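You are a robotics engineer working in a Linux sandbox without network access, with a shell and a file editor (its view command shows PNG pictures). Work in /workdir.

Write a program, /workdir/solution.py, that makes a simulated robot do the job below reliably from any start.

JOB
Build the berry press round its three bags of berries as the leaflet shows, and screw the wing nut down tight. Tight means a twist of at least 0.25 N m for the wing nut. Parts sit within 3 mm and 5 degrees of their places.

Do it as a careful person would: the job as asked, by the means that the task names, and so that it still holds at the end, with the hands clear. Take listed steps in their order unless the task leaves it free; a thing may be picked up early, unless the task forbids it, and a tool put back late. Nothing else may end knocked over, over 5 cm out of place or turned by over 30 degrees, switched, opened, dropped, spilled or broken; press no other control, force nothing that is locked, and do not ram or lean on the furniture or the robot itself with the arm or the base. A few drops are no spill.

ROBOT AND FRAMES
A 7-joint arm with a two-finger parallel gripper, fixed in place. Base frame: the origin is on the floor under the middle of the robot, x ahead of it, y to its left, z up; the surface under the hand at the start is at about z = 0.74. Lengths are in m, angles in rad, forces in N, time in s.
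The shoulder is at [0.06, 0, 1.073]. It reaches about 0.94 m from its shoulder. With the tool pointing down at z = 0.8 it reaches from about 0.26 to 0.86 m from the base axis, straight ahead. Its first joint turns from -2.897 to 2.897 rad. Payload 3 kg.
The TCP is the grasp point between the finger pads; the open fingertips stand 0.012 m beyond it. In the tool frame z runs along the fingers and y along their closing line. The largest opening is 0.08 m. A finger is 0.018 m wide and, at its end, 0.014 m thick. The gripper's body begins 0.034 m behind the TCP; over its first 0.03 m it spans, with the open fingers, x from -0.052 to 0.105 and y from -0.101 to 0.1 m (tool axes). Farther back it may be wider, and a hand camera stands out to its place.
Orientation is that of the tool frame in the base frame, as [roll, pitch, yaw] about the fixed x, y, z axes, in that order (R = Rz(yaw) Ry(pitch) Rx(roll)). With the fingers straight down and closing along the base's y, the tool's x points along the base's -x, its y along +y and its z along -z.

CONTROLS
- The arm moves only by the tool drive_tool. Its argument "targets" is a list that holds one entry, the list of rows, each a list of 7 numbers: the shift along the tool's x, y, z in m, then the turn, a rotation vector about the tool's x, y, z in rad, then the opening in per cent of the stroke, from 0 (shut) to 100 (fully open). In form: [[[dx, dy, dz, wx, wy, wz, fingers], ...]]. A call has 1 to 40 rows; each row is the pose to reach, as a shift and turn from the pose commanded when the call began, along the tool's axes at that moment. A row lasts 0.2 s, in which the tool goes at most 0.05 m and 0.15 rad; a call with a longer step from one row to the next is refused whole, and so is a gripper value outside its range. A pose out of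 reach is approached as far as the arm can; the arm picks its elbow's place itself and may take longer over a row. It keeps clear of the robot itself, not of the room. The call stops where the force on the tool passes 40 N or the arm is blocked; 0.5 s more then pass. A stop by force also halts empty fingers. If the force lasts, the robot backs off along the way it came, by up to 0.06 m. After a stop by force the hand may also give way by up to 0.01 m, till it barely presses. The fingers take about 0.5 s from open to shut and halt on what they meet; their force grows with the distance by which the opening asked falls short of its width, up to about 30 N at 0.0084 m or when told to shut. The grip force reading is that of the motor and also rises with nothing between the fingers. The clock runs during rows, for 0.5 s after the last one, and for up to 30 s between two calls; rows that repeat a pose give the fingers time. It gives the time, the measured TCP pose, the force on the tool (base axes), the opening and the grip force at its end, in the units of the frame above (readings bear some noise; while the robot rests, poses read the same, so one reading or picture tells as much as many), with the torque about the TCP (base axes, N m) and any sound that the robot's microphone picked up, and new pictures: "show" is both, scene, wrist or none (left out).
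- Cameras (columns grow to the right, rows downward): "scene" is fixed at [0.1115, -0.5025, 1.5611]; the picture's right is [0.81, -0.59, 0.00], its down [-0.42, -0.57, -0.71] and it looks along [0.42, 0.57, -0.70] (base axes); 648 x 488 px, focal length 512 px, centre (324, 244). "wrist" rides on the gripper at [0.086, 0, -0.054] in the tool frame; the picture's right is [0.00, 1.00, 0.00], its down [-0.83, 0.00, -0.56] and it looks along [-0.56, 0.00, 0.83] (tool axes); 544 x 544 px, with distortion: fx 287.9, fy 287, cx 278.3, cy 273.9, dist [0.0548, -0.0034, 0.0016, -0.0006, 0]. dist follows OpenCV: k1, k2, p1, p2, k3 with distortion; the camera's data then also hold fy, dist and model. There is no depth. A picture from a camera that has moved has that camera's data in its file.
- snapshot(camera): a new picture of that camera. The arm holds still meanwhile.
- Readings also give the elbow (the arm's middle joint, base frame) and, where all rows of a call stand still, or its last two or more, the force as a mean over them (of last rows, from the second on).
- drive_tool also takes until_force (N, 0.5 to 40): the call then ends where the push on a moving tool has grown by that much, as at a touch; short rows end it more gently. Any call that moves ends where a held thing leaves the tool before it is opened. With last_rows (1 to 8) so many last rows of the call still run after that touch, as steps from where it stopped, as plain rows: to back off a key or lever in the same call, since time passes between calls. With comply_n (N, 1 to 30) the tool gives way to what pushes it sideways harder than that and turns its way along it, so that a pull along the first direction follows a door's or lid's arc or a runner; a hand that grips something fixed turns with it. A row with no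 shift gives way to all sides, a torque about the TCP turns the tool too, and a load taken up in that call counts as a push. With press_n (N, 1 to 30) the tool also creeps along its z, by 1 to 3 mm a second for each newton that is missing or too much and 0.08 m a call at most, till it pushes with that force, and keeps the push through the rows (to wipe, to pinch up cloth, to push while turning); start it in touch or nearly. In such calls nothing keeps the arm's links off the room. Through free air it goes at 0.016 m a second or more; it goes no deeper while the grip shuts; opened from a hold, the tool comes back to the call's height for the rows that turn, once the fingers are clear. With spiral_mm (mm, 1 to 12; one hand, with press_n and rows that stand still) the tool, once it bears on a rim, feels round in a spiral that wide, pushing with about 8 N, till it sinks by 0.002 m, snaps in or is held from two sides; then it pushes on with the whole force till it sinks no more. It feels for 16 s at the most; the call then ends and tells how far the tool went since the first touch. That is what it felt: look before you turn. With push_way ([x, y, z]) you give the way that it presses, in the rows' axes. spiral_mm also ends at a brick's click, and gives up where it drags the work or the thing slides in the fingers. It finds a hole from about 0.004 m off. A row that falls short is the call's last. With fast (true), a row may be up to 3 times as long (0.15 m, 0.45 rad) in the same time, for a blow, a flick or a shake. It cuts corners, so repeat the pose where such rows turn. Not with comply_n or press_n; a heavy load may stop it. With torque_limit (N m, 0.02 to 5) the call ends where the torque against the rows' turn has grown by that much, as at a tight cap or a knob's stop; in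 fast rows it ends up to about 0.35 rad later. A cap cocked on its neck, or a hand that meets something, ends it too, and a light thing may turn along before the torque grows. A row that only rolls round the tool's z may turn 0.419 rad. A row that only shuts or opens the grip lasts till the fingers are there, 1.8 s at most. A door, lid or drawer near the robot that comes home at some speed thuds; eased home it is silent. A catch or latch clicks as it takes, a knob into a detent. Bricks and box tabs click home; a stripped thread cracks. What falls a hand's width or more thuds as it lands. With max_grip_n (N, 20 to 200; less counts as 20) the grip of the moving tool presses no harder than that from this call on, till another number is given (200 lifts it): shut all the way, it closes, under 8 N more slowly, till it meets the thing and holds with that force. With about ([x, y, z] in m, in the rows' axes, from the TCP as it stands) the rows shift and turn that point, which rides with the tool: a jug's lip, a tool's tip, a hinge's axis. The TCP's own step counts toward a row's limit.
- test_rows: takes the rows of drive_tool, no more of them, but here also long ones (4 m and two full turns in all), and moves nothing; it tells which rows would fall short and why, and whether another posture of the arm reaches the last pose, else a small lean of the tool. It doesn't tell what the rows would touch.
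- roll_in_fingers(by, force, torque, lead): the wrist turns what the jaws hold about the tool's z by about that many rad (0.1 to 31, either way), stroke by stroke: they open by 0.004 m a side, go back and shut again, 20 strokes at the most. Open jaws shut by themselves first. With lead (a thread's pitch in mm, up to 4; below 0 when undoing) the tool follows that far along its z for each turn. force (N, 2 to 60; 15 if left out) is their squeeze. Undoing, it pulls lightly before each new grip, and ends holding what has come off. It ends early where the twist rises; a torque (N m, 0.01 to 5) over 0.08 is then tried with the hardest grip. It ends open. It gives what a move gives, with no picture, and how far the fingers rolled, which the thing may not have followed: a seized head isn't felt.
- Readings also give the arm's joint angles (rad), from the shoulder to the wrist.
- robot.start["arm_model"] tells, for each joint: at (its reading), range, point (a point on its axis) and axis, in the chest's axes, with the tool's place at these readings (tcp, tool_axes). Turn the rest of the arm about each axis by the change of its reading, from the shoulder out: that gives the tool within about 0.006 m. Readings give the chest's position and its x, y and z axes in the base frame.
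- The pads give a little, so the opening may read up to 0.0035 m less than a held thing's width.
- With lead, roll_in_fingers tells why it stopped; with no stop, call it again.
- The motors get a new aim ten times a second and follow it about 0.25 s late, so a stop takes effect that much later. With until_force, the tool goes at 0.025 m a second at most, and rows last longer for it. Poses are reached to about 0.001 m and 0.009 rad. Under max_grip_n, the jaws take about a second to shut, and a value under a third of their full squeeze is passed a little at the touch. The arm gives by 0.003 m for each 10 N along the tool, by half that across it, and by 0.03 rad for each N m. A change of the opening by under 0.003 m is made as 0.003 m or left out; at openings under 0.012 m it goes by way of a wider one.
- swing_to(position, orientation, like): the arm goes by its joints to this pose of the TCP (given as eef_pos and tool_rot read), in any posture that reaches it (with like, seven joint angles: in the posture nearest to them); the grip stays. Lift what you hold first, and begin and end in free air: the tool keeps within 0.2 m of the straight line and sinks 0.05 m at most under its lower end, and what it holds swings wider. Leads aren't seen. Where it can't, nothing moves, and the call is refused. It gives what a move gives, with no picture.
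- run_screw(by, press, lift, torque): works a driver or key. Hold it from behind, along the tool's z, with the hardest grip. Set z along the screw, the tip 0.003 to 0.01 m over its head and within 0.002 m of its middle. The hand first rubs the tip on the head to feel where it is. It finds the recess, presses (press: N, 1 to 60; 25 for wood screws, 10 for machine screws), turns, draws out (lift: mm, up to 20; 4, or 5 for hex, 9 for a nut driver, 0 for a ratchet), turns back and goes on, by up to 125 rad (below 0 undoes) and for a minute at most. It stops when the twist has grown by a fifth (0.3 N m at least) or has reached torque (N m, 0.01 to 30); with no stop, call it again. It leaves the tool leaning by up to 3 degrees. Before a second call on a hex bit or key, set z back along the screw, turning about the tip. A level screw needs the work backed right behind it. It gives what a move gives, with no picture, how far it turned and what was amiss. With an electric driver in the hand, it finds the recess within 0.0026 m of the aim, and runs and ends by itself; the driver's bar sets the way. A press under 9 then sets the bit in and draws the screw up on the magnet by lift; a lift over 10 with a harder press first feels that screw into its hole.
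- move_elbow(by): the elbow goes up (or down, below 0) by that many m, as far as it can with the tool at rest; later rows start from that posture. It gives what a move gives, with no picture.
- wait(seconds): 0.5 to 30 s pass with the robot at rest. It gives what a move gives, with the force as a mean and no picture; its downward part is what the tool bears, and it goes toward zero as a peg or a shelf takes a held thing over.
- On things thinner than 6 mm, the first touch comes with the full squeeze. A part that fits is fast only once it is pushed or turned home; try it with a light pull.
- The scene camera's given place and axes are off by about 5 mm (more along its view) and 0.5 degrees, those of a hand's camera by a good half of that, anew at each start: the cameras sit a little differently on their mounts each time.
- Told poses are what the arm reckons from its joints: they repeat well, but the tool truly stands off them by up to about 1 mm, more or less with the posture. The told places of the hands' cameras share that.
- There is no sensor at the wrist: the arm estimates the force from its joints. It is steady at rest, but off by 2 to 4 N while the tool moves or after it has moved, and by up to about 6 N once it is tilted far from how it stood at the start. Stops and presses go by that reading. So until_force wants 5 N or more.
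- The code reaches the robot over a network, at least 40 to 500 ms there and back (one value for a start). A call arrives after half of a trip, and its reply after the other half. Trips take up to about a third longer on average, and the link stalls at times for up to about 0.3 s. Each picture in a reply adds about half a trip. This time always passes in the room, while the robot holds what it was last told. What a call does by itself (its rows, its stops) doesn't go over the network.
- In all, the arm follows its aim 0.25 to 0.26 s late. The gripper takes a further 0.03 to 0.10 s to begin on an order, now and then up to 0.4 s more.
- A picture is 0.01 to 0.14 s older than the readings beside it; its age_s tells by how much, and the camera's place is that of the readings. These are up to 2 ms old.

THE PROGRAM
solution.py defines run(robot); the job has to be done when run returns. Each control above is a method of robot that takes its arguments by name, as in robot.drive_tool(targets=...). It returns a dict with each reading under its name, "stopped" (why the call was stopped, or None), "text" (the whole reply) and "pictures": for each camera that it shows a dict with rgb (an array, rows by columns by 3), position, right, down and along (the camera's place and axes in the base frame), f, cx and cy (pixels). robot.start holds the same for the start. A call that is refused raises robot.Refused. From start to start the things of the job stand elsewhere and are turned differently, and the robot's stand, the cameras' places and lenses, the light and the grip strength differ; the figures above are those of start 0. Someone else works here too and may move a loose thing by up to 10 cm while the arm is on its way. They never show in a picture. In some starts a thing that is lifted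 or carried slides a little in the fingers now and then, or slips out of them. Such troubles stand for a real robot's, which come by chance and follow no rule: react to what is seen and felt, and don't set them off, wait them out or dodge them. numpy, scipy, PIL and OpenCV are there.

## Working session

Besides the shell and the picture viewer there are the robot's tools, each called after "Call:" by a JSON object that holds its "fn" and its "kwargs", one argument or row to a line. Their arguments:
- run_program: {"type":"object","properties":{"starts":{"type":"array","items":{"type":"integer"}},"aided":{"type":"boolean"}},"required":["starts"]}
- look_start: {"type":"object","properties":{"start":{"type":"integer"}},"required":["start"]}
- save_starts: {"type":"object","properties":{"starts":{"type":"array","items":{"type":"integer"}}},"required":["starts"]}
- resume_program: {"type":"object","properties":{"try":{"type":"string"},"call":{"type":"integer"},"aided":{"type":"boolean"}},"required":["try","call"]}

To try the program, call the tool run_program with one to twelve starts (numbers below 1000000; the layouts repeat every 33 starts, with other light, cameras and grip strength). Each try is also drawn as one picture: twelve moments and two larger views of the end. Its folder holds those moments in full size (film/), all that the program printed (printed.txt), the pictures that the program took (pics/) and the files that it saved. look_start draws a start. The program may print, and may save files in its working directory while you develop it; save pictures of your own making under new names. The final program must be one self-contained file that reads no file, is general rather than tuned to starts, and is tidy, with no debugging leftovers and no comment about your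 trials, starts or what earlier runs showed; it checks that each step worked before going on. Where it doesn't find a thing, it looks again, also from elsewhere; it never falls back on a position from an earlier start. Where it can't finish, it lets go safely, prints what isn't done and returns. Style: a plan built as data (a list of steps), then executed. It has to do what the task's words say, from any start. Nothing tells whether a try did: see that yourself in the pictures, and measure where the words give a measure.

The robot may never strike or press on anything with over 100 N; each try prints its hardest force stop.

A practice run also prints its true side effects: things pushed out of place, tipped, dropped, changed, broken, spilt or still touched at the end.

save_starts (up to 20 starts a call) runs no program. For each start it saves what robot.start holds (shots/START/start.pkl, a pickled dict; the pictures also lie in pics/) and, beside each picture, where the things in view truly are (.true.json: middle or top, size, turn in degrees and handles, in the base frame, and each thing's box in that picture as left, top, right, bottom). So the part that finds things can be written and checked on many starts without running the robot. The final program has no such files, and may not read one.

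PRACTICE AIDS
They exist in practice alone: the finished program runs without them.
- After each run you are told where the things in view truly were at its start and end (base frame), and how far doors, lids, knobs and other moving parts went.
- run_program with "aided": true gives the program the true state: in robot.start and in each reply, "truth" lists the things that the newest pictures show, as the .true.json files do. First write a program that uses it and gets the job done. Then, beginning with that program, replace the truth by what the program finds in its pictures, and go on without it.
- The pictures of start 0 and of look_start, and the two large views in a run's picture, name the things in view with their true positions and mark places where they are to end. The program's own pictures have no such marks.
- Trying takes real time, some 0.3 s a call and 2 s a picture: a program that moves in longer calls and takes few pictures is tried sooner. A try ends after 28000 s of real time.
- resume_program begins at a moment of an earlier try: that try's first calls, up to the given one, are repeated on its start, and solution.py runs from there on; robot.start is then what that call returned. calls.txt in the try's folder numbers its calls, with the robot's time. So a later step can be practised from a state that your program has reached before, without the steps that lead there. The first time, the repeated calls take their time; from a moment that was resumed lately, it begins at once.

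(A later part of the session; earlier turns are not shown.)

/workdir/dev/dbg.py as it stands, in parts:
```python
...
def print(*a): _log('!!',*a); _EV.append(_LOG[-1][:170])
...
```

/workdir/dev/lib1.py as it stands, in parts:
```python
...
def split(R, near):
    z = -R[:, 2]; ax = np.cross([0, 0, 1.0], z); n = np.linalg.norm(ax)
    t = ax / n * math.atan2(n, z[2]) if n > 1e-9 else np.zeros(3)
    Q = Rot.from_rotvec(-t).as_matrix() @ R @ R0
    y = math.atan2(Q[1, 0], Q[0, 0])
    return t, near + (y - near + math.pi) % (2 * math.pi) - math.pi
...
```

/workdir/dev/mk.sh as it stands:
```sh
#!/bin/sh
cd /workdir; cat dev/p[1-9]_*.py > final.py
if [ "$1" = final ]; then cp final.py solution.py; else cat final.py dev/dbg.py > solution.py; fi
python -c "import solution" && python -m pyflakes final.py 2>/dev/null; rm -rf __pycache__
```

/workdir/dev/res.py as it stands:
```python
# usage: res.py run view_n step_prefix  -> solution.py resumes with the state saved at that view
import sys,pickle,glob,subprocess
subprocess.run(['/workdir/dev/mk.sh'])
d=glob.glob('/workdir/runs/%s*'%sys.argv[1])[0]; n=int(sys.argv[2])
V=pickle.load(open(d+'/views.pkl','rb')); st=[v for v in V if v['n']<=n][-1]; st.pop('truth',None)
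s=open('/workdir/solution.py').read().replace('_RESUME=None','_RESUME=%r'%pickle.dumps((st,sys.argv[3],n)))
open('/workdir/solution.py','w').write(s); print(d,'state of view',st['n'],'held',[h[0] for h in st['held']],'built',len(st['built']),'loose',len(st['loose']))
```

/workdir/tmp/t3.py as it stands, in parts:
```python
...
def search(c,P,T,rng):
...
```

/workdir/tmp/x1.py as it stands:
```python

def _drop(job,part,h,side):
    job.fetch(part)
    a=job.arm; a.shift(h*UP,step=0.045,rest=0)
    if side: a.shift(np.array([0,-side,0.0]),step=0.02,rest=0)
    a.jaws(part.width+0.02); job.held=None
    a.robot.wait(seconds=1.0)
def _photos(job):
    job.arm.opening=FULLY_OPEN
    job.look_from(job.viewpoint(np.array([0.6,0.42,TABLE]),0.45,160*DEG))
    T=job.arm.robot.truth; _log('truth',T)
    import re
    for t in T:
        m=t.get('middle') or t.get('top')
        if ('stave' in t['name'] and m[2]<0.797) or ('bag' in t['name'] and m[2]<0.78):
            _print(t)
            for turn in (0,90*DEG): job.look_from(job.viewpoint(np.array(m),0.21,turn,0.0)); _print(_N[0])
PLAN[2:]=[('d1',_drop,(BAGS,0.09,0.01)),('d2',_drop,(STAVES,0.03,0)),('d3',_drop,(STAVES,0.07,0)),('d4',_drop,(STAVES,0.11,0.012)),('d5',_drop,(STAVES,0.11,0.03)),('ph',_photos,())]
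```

Call:
{"fn": "run_program", "kwargs": {
  "starts": [13,16],
  "aided": true
}}

```text
start 13: the program ran to its end; ended at 134 s after 81 calls; force stops 0; side effects: none; picture: runs/025_start13/film.png
truly, at the start (base frame, m): berry press pan middle [0.532, 0.157, 0.837], turned -7.0 degrees; muslin berry bag middle [0.71, 0.545, 0.783], turned -90.0 degrees; muslin berry bag middle [0.71, 0.455, 0.783], turned -90.0 degrees; muslin berry bag middle [0.71, 0.365, 0.783], turned -90.0 degrees; press stave middle [0.53, 0.555, 0.801], turned -90.0 degrees; press stave middle [0.53, 0.505, 0.801], turned -90.0 degrees; press stave middle [0.53, 0.455, 0.801], turned -90.0 degrees; press stave middle [0.53, 0.405, 0.801], turned -90.0 degrees; press stave middle [0.53, 0.355, 0.801], turned -90.0 degrees; press stave middle [0.615, 0.555, 0.801], turned -90.0 degrees; press stave middle [0.615, 0.505, 0.801], turned -90.0 degrees; press stave middle [0.615, 0.455, 0.801], turned -90.0 degrees; press stave middle [0.615, 0.405, 0.801], turned -90.0 degrees; press stave middle [0.615, 0.355, 0.801], turned -90.0 degrees; basket hoop middle [0.632, -0.106, 0.754], turned -80.0 degrees; pressing board middle [0.471, -0.117, 0.758], turned -80.0 degrees
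truly, at the end (base frame, m): berry press pan middle [0.532, 0.157, 0.837], turned -7.0 degrees; muslin berry bag middle [0.71, 0.535, 0.783], turned -90.0 degrees; muslin berry bag middle [0.71, 0.455, 0.783], turned -90.0 degrees; muslin berry bag middle [0.71, 0.365, 0.783], turned -90.0 degrees; press stave middle [0.53, 0.555, 0.801], turned -90.0 degrees; press stave middle [0.53, 0.509, 0.802], turned -90.0 degrees; press stave middle [0.512, 0.46, 0.787], turned -86.0 degrees; press stave middle [0.529, 0.406, 0.801], turned -90.0 degrees; press stave middle [0.529, 0.355, 0.801], turned -90.0 degrees; press stave middle [0.615, 0.555, 0.801], turned -90.0 degrees; press stave middle [0.615, 0.505, 0.801], turned -90.0 degrees; press stave middle [0.615, 0.455, 0.801], turned -90.0 degrees; press stave middle [0.615, 0.405, 0.801], turned -90.0 degrees; press stave middle [0.615, 0.325, 0.801], turned -90.0 degrees; basket hoop middle [0.632, -0.106, 0.754], turned -80.0 degrees; pressing board middle [0.471, -0.117, 0.758], turned -80.0 degrees
413, in run
    _run(rob)
    ~~~~^^^^^
  File "solution.py", line 1329, in run
    while left and carry_out(job, *left[0]):
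                   ~~~~~~~~~^^^^^^^^^^^^^^^
  File "solution.py", line 1393, in carry_out
    _JOB[0]=job; _log('STEP',name); r=_co(job,name,action,args)
                                      ~~~^^^^^^^^^^^^^^^^^^^^^^
  File "solution.py", line 1319, in carry_out
    action(job, *arguments)
    ~~~~~~^^^^^^^^^^^^^^^^^
  File "solution.py", line 1431, in _photos
    if ('stave' in t['name'] and m[2]<0.797) or ('bag' in t['name'] and m[2]<0.78):
                                                                        ~^^^
TypeError: 'NoneType' object is not subscriptable

cpu 13

start 16: the program ran to its end; ended at 161 s after 78 calls; force stops 0; side effects: none; picture: runs/025_start16/film.png
truly, at the start (base frame, m): berry press pan middle [0.577, 0.023, 0.837], turned -93.0 degrees; muslin berry bag middle [0.686, 0.442, 0.783], turned -96.0 degrees; muslin berry bag middle [0.677, 0.353, 0.783], turned -96.0 degrees; muslin berry bag middle [0.667, 0.263, 0.783], turned -96.0 degrees; press stave middle [0.508, 0.472, 0.801], turned -96.0 degrees; press stave middle [0.503, 0.422, 0.801], turned -96.0 degrees; press stave middle [0.498, 0.373, 0.801], turned -96.0 degrees; press stave middle [0.492, 0.323, 0.801], turned -96.0 degrees; press stave middle [0.487, 0.273, 0.801], turned -96.0 degrees; press stave middle [0.593, 0.463, 0.801], turned -96.0 degrees; press stave middle [0.588, 0.413, 0.801], turned -96.0 degrees; press stave middle [0.582, 0.363, 0.801], turned -96.0 degrees; press stave middle [0.577, 0.314, 0.801], turned -96.0 degrees; press stave middle [0.571, 0.264, 0.801], turned -96.0 degrees; basket hoop middle [0.655, -0.243, 0.754], turned -88.0 degrees; pressing board middle [0.494, -0.231, 0.758], turned -88.0 degrees
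truly, at the end (base frame, m): berry press pan middle [0.577, 0.023, 0.837], turned -93.0 degrees; muslin berry bag middle [0.686, 0.432, 0.783], turned -96.0 degrees; muslin berry bag middle [0.677, 0.353, 0.783], turned -96.0 degrees; muslin berry bag middle [0.667, 0.263, 0.783], turned -96.0 degrees; press stave middle [0.508, 0.472, 0.801], turned -96.0 degrees; press stave middle [0.503, 0.422, 0.801], turned -96.0 degrees; press stave middle [0.497, 0.343, 0.801], turned -96.0 degrees; press stave middle [0.492, 0.323, 0.801], turned -96.0 degrees; press stave middle [0.487, 0.273, 0.801], turned -96.0 degrees; press stave middle [0.593, 0.463, 0.801], turned -96.0 degrees; press stave middle [0.588, 0.413, 0.801], turned -96.0 degrees; press stave middle [0.582, 0.363, 0.801], turned -96.0 degrees; press stave middle [0.577, 0.314, 0.801], turned -96.0 degrees; press stave middle [0.564, 0.191, 0.754], turned 84.0 degrees; basket hoop middle [0.655, -0.243, 0.754], turned -88.0 degrees; pressing board middle [0.494, -0.231, 0.758], turned -88.0 degrees
413, in run
    _run(rob)
    ~~~~^^^^^
  File "solution.py", line 1329, in run
    while left and carry_out(job, *left[0]):
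                   ~~~~~~~~~^^^^^^^^^^^^^^^
  File "solution.py", line 1393, in carry_out
    _JOB[0]=job; _log('STEP',name); r=_co(job,name,action,args)
                                      ~~~^^^^^^^^^^^^^^^^^^^^^^
  File "solution.py", line 1319, in carry_out
    action(job, *arguments)
    ~~~~~~^^^^^^^^^^^^^^^^^
  File "solution.py", line 1431, in _photos
    if ('stave' in t['name'] and m[2]<0.797) or ('bag' in t['name'] and m[2]<0.78):
                                                                        ~^^^
TypeError: 'NoneType' object is not subscriptable

cpu 13
```

```bash
cd /workdir; sed -i "s/t.get('middle') or t.get('top')/t['centre']/" tmp/x1.py; for s in 13 16; do grep -h "tri \|close" runs/025_start$s/log.txt | cut -c1-90 | head -24; done; n=$(tail -1 runs/025_start16/calls.txt | cut -d' ' -f1); python dev/res.py 025_start16 $n ph; cat tmp/x1.py >> solution.py; echo $n
```

```text
[21 54s]   tri bag 0.72 (709.6 545.8 744.5 y-0.0 t0.2)
[21 54s]   tri bag 0.25 (715.1 544.1 736.3 y0.1 t4.4)
[21 54s]   close True bag (709.5 545.4 744.0 y-0.0 t0.0) hand (709.9 544.1 883.4 y39.9 t21
[33 71s]   tri stave 0.74 (529.6 355.5 743.9 y0.2 t0.1)
[33 71s]   tri stave 0.74 (529.6 355.5 743.9 y0.2 t0.1)
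[33 71s]   close True stave (529.6 355.3 744.0 y0.2 t0.0) hand (532.9 355.9 930.5 y1.9 t0.
[45 86s]   tri stave 0.84 (529.7 405.5 743.6 y0.1 t0.1)
[45 86s]   tri stave 0.84 (529.7 405.5 743.6 y0.2 t0.1)
[45 86s]   close True stave (529.7 405.3 744.0 y0.2 t0.0) hand (533.1 405.3 930.9 y0.8 t0.
[56 100s]   tri stave 0.84 (529.0 455.4 743.4 y0.4 t0.1)
[56 100s]   tri stave 0.84 (529.0 455.4 743.4 y0.4 t0.1)
[56 100s]   close True stave (529.4 455.3 744.0 y0.5 t0.0) hand (532.5 454.6 931.0 y0.3 t0
[68 116s]   tri stave 0.78 (614.6 355.5 744.2 y0.3 t0.2)
[68 116s]   tri stave 0.78 (614.6 355.5 744.2 y0.3 t0.2)
[68 116s]   close True stave (614.8 355.3 744.0 y0.4 t0.0) hand (616.4 355.8 930.9 y1.5 t0
[20 57s]   tri bag 0.75 (686.3 442.5 744.1 y-0.0 t0.0)
[20 57s]   tri bag 0.11 (673.6 433.7 742.8 y0.0 t1.0)
[20 57s]   close True bag (686.4 442.5 744.0 y0.0 t0.0) hand (685.0 440.8 883.0 y130.0 t12
[34 82s]   tri stave 0.81 (486.9 273.0 744.0 y173.2 t0.2)
[34 82s]   tri stave 0.50 (503.7 269.6 743.7 y173.6 t1.2)
[34 82s]   close True stave (486.5 273.1 744.0 y173.3 t0.0) hand (485.0 274.5 931.4 y173.6
[45 100s]   tri stave 0.79 (491.8 323.0 745.0 y173.8 t0.1)
[45 100s]   tri stave 0.79 (491.8 323.0 745.0 y173.8 t0.1)
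[45 100s]   close True stave (492.0 323.0 744.0 y173.7 t0.0) hand (491.4 325.0 931.5 y172.
[56 118s]   tri stave 0.84 (571.4 263.7 744.4 y173.4 t0.2)
[56 118s]   tri stave 0.48 (586.4 259.1 743.4 y171.7 t1.4)
[56 118s]   close True stave (571.3 263.7 744.0 y173.4 t0.0) hand (570.3 264.6 931.6 y173.
[68 138s]   tri stave 0.83 (496.9 372.5 744.6 y173.8 t0.1)
[68 138s]   tri stave 0.43 (512.1 368.2 744.5 y173.8 t1.4)
[68 138s]   close True stave (497.3 372.5 744.0 y173.8 t0.0) hand (496.6 374.9 930.8 y173.
/workdir/runs/025_start16 state of view 78 held [] built 0 loose 13
78
```

Call:
{"fn": "resume_program", "kwargs": {
  "try": "025_start16",
  "call": 78,
  "aided": true
}}

```text
start 16: the program ran to its end; ended at 180 s after 9 calls; force stops 0; side effects: none; picture: runs/026_start16/film.png
truly, at the start (base frame, m): berry press pan middle [0.577, 0.023, 0.837], turned -93.0 degrees; muslin berry bag middle [0.686, 0.442, 0.783], turned -96.0 degrees; muslin berry bag middle [0.677, 0.353, 0.783], turned -96.0 degrees; muslin berry bag middle [0.667, 0.263, 0.783], turned -96.0 degrees; press stave middle [0.508, 0.472, 0.801], turned -96.0 degrees; press stave middle [0.503, 0.422, 0.801], turned -96.0 degrees; press stave middle [0.498, 0.373, 0.801], turned -96.0 degrees; press stave middle [0.492, 0.323, 0.801], turned -96.0 degrees; press stave middle [0.487, 0.273, 0.801], turned -96.0 degrees; press stave middle [0.593, 0.463, 0.801], turned -96.0 degrees; press stave middle [0.588, 0.413, 0.801], turned -96.0 degrees; press stave middle [0.582, 0.363, 0.801], turned -96.0 degrees; press stave middle [0.577, 0.314, 0.801], turned -96.0 degrees; press stave middle [0.571, 0.264, 0.801], turned -96.0 degrees; basket hoop middle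 [0.655, -0.243, 0.754], turned -88.0 degrees; pressing board middle [0.494, -0.231, 0.758], turned -88.0 degrees
truly, at the end (base frame, m): berry press pan middle [0.577, 0.023, 0.837], turned -93.0 degrees; muslin berry bag middle [0.686, 0.432, 0.783], turned -96.0 degrees; muslin berry bag middle [0.677, 0.353, 0.783], turned -96.0 degrees; muslin berry bag middle [0.667, 0.263, 0.783], turned -96.0 degrees; press stave middle [0.508, 0.472, 0.801], turned -96.0 degrees; press stave middle [0.503, 0.422, 0.801], turned -96.0 degrees; press stave middle [0.497, 0.343, 0.801], turned -96.0 degrees; press stave middle [0.492, 0.323, 0.801], turned -96.0 degrees; press stave middle [0.487, 0.273, 0.801], turned -96.0 degrees; press stave middle [0.593, 0.463, 0.801], turned -96.0 degrees; press stave middle [0.588, 0.413, 0.801], turned -96.0 degrees; press stave middle [0.582, 0.363, 0.801], turned -96.0 degrees; press stave middle [0.577, 0.314, 0.801], turned -96.0 degrees; press stave middle [0.564, 0.191, 0.754], turned 84.0 degrees; basket hoop middle [0.655, -0.243, 0.754], turned -88.0 degrees; pressing board middle [0.494, -0.231, 0.758], turned -88.0 degrees
{'name': 'press stave', 'centre': [0.564, 0.191, 0.754], 'size': [0.01, 0.034, 0.115], 'yaw': 84.0, 'tilt': 100, 'foot_top_z': [0.74, 0.769]}
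84
86
[87 180s] !! The press is built and the wing nut is tight.
cpu 0
```

```bash
cd /workdir; ls runs/026_start16/pics; python - <<'E'
import cv2,glob,numpy as np
f=sorted(glob.glob('runs/026_start16/pics/*_wrist.png'))[-3:]
ims=[cv2.resize(cv2.imread(x)[:380,40:504],None,fx=1.5,fy=1.5,interpolation=cv2.INTER_CUBIC) for x in f]
g=sorted(glob.glob('runs/025_start13/pics/*_wrist.png'))[-1]
ims.append(cv2.resize(cv2.imread(g)[:380,40:504],None,fx=1.5,fy=1.5,interpolation=cv2.INTER_CUBIC))
cv2.imwrite('tmp/m.png',np.vstack([np.hstack(ims[:2]),np.hstack(ims[2:])]))
E
```

```text
101_wrist.json
101_wrist.png
103_wrist.json
103_wrist.png
105_wrist.json
105_wrist.png
108_wrist.json
108_wrist.png
110_wrist.json
110_wrist.png
```

View /workdir/tmp/m.png

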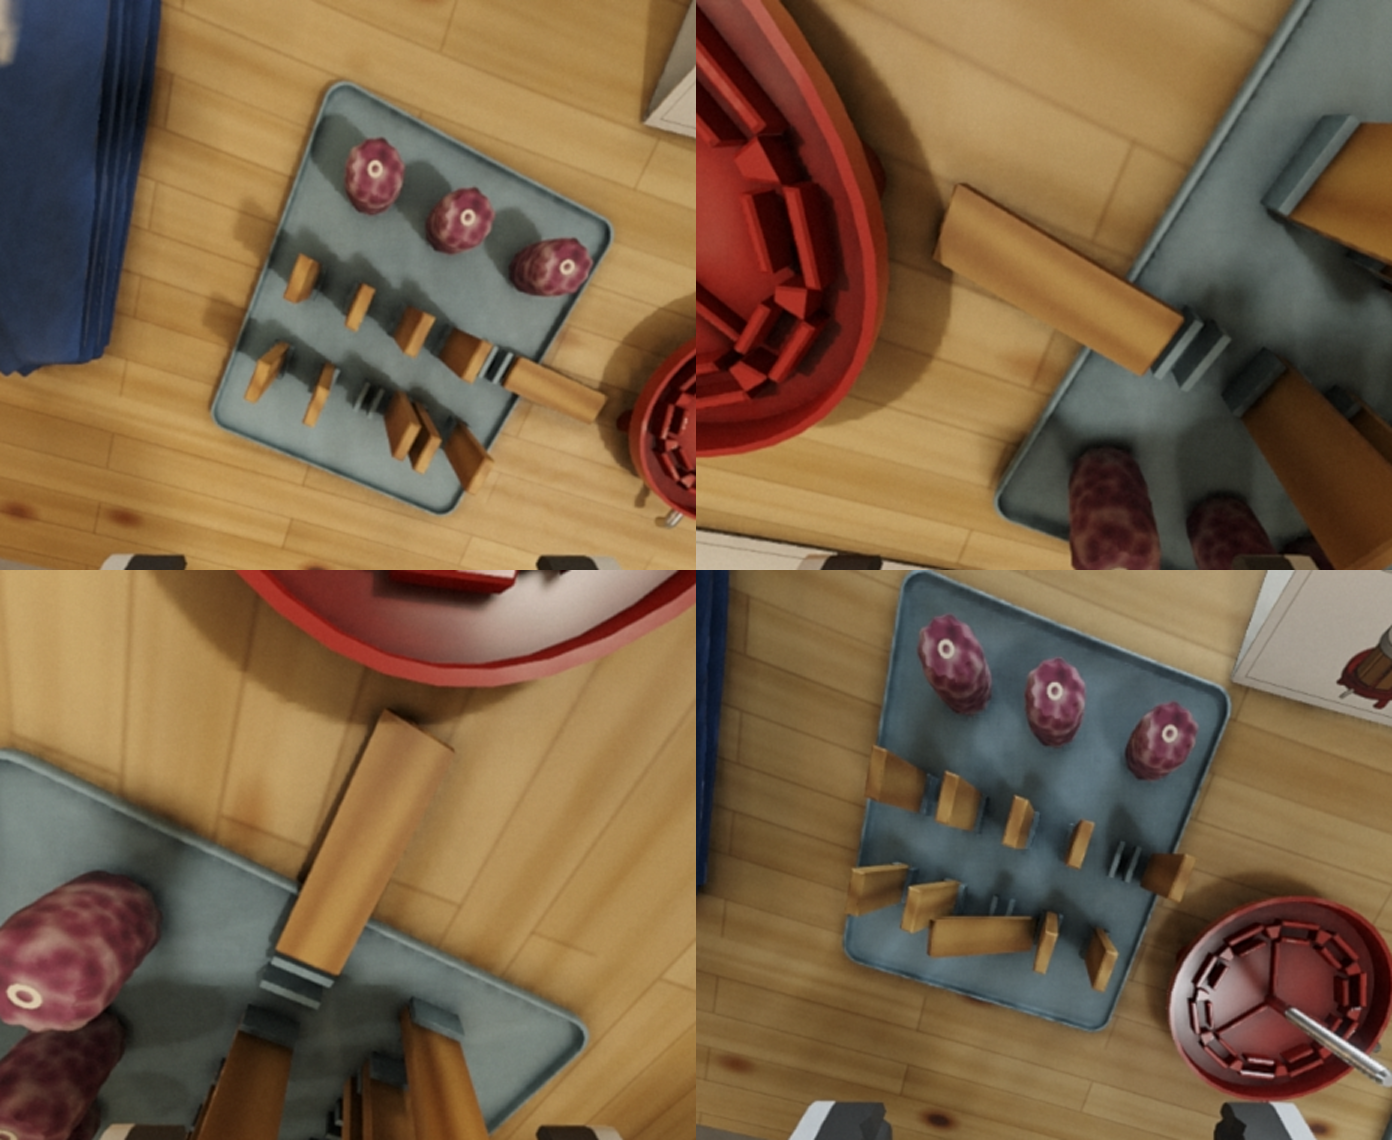

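```bash
cd /workdir; dev/mk.sh; cat > tmp/sum.py <<'E'
import sys,glob,re
for d in sorted(glob.glob('/workdir/runs/%s_*'%sys.argv[1]),key=lambda d:int(d.split('start')[-1])):
    L=open(d+'/log.txt').read().split('\n'); A=open(d+'/all.txt').read().split('\n')
    j3=[abs(float(m.group(1))) for a in A for m in [re.search(r' J\[[^,]*, [^,]*, ([^,]*),',a)] if m]
    j7=[float(m.group(1)) for a in A for m in [re.search(r' J\[.*, ([^,]*)\]',a)] if m]
    print(d.split('/')[-1],'j3max %.2f j7 %.2f..%.2f'%(max(j3),min(j7),max(j7)),'short',sum('SHORT' in a for a in A),'swing',sum('swing_to' in a for a in A),'taps',sum(' tap ' in l for l in L),'ins',sum('  in (' in l for l in L),'held',sum('  held (' in l for l in L),'stock',sum('] stock' in l for l in L))
    for l in L:
        if 'left the tool' in l or 'passed its limit' in l: print('   ',re.sub(r' F \[.*gap',' gap',l)[:130])
E
```

```text
(no output)
```

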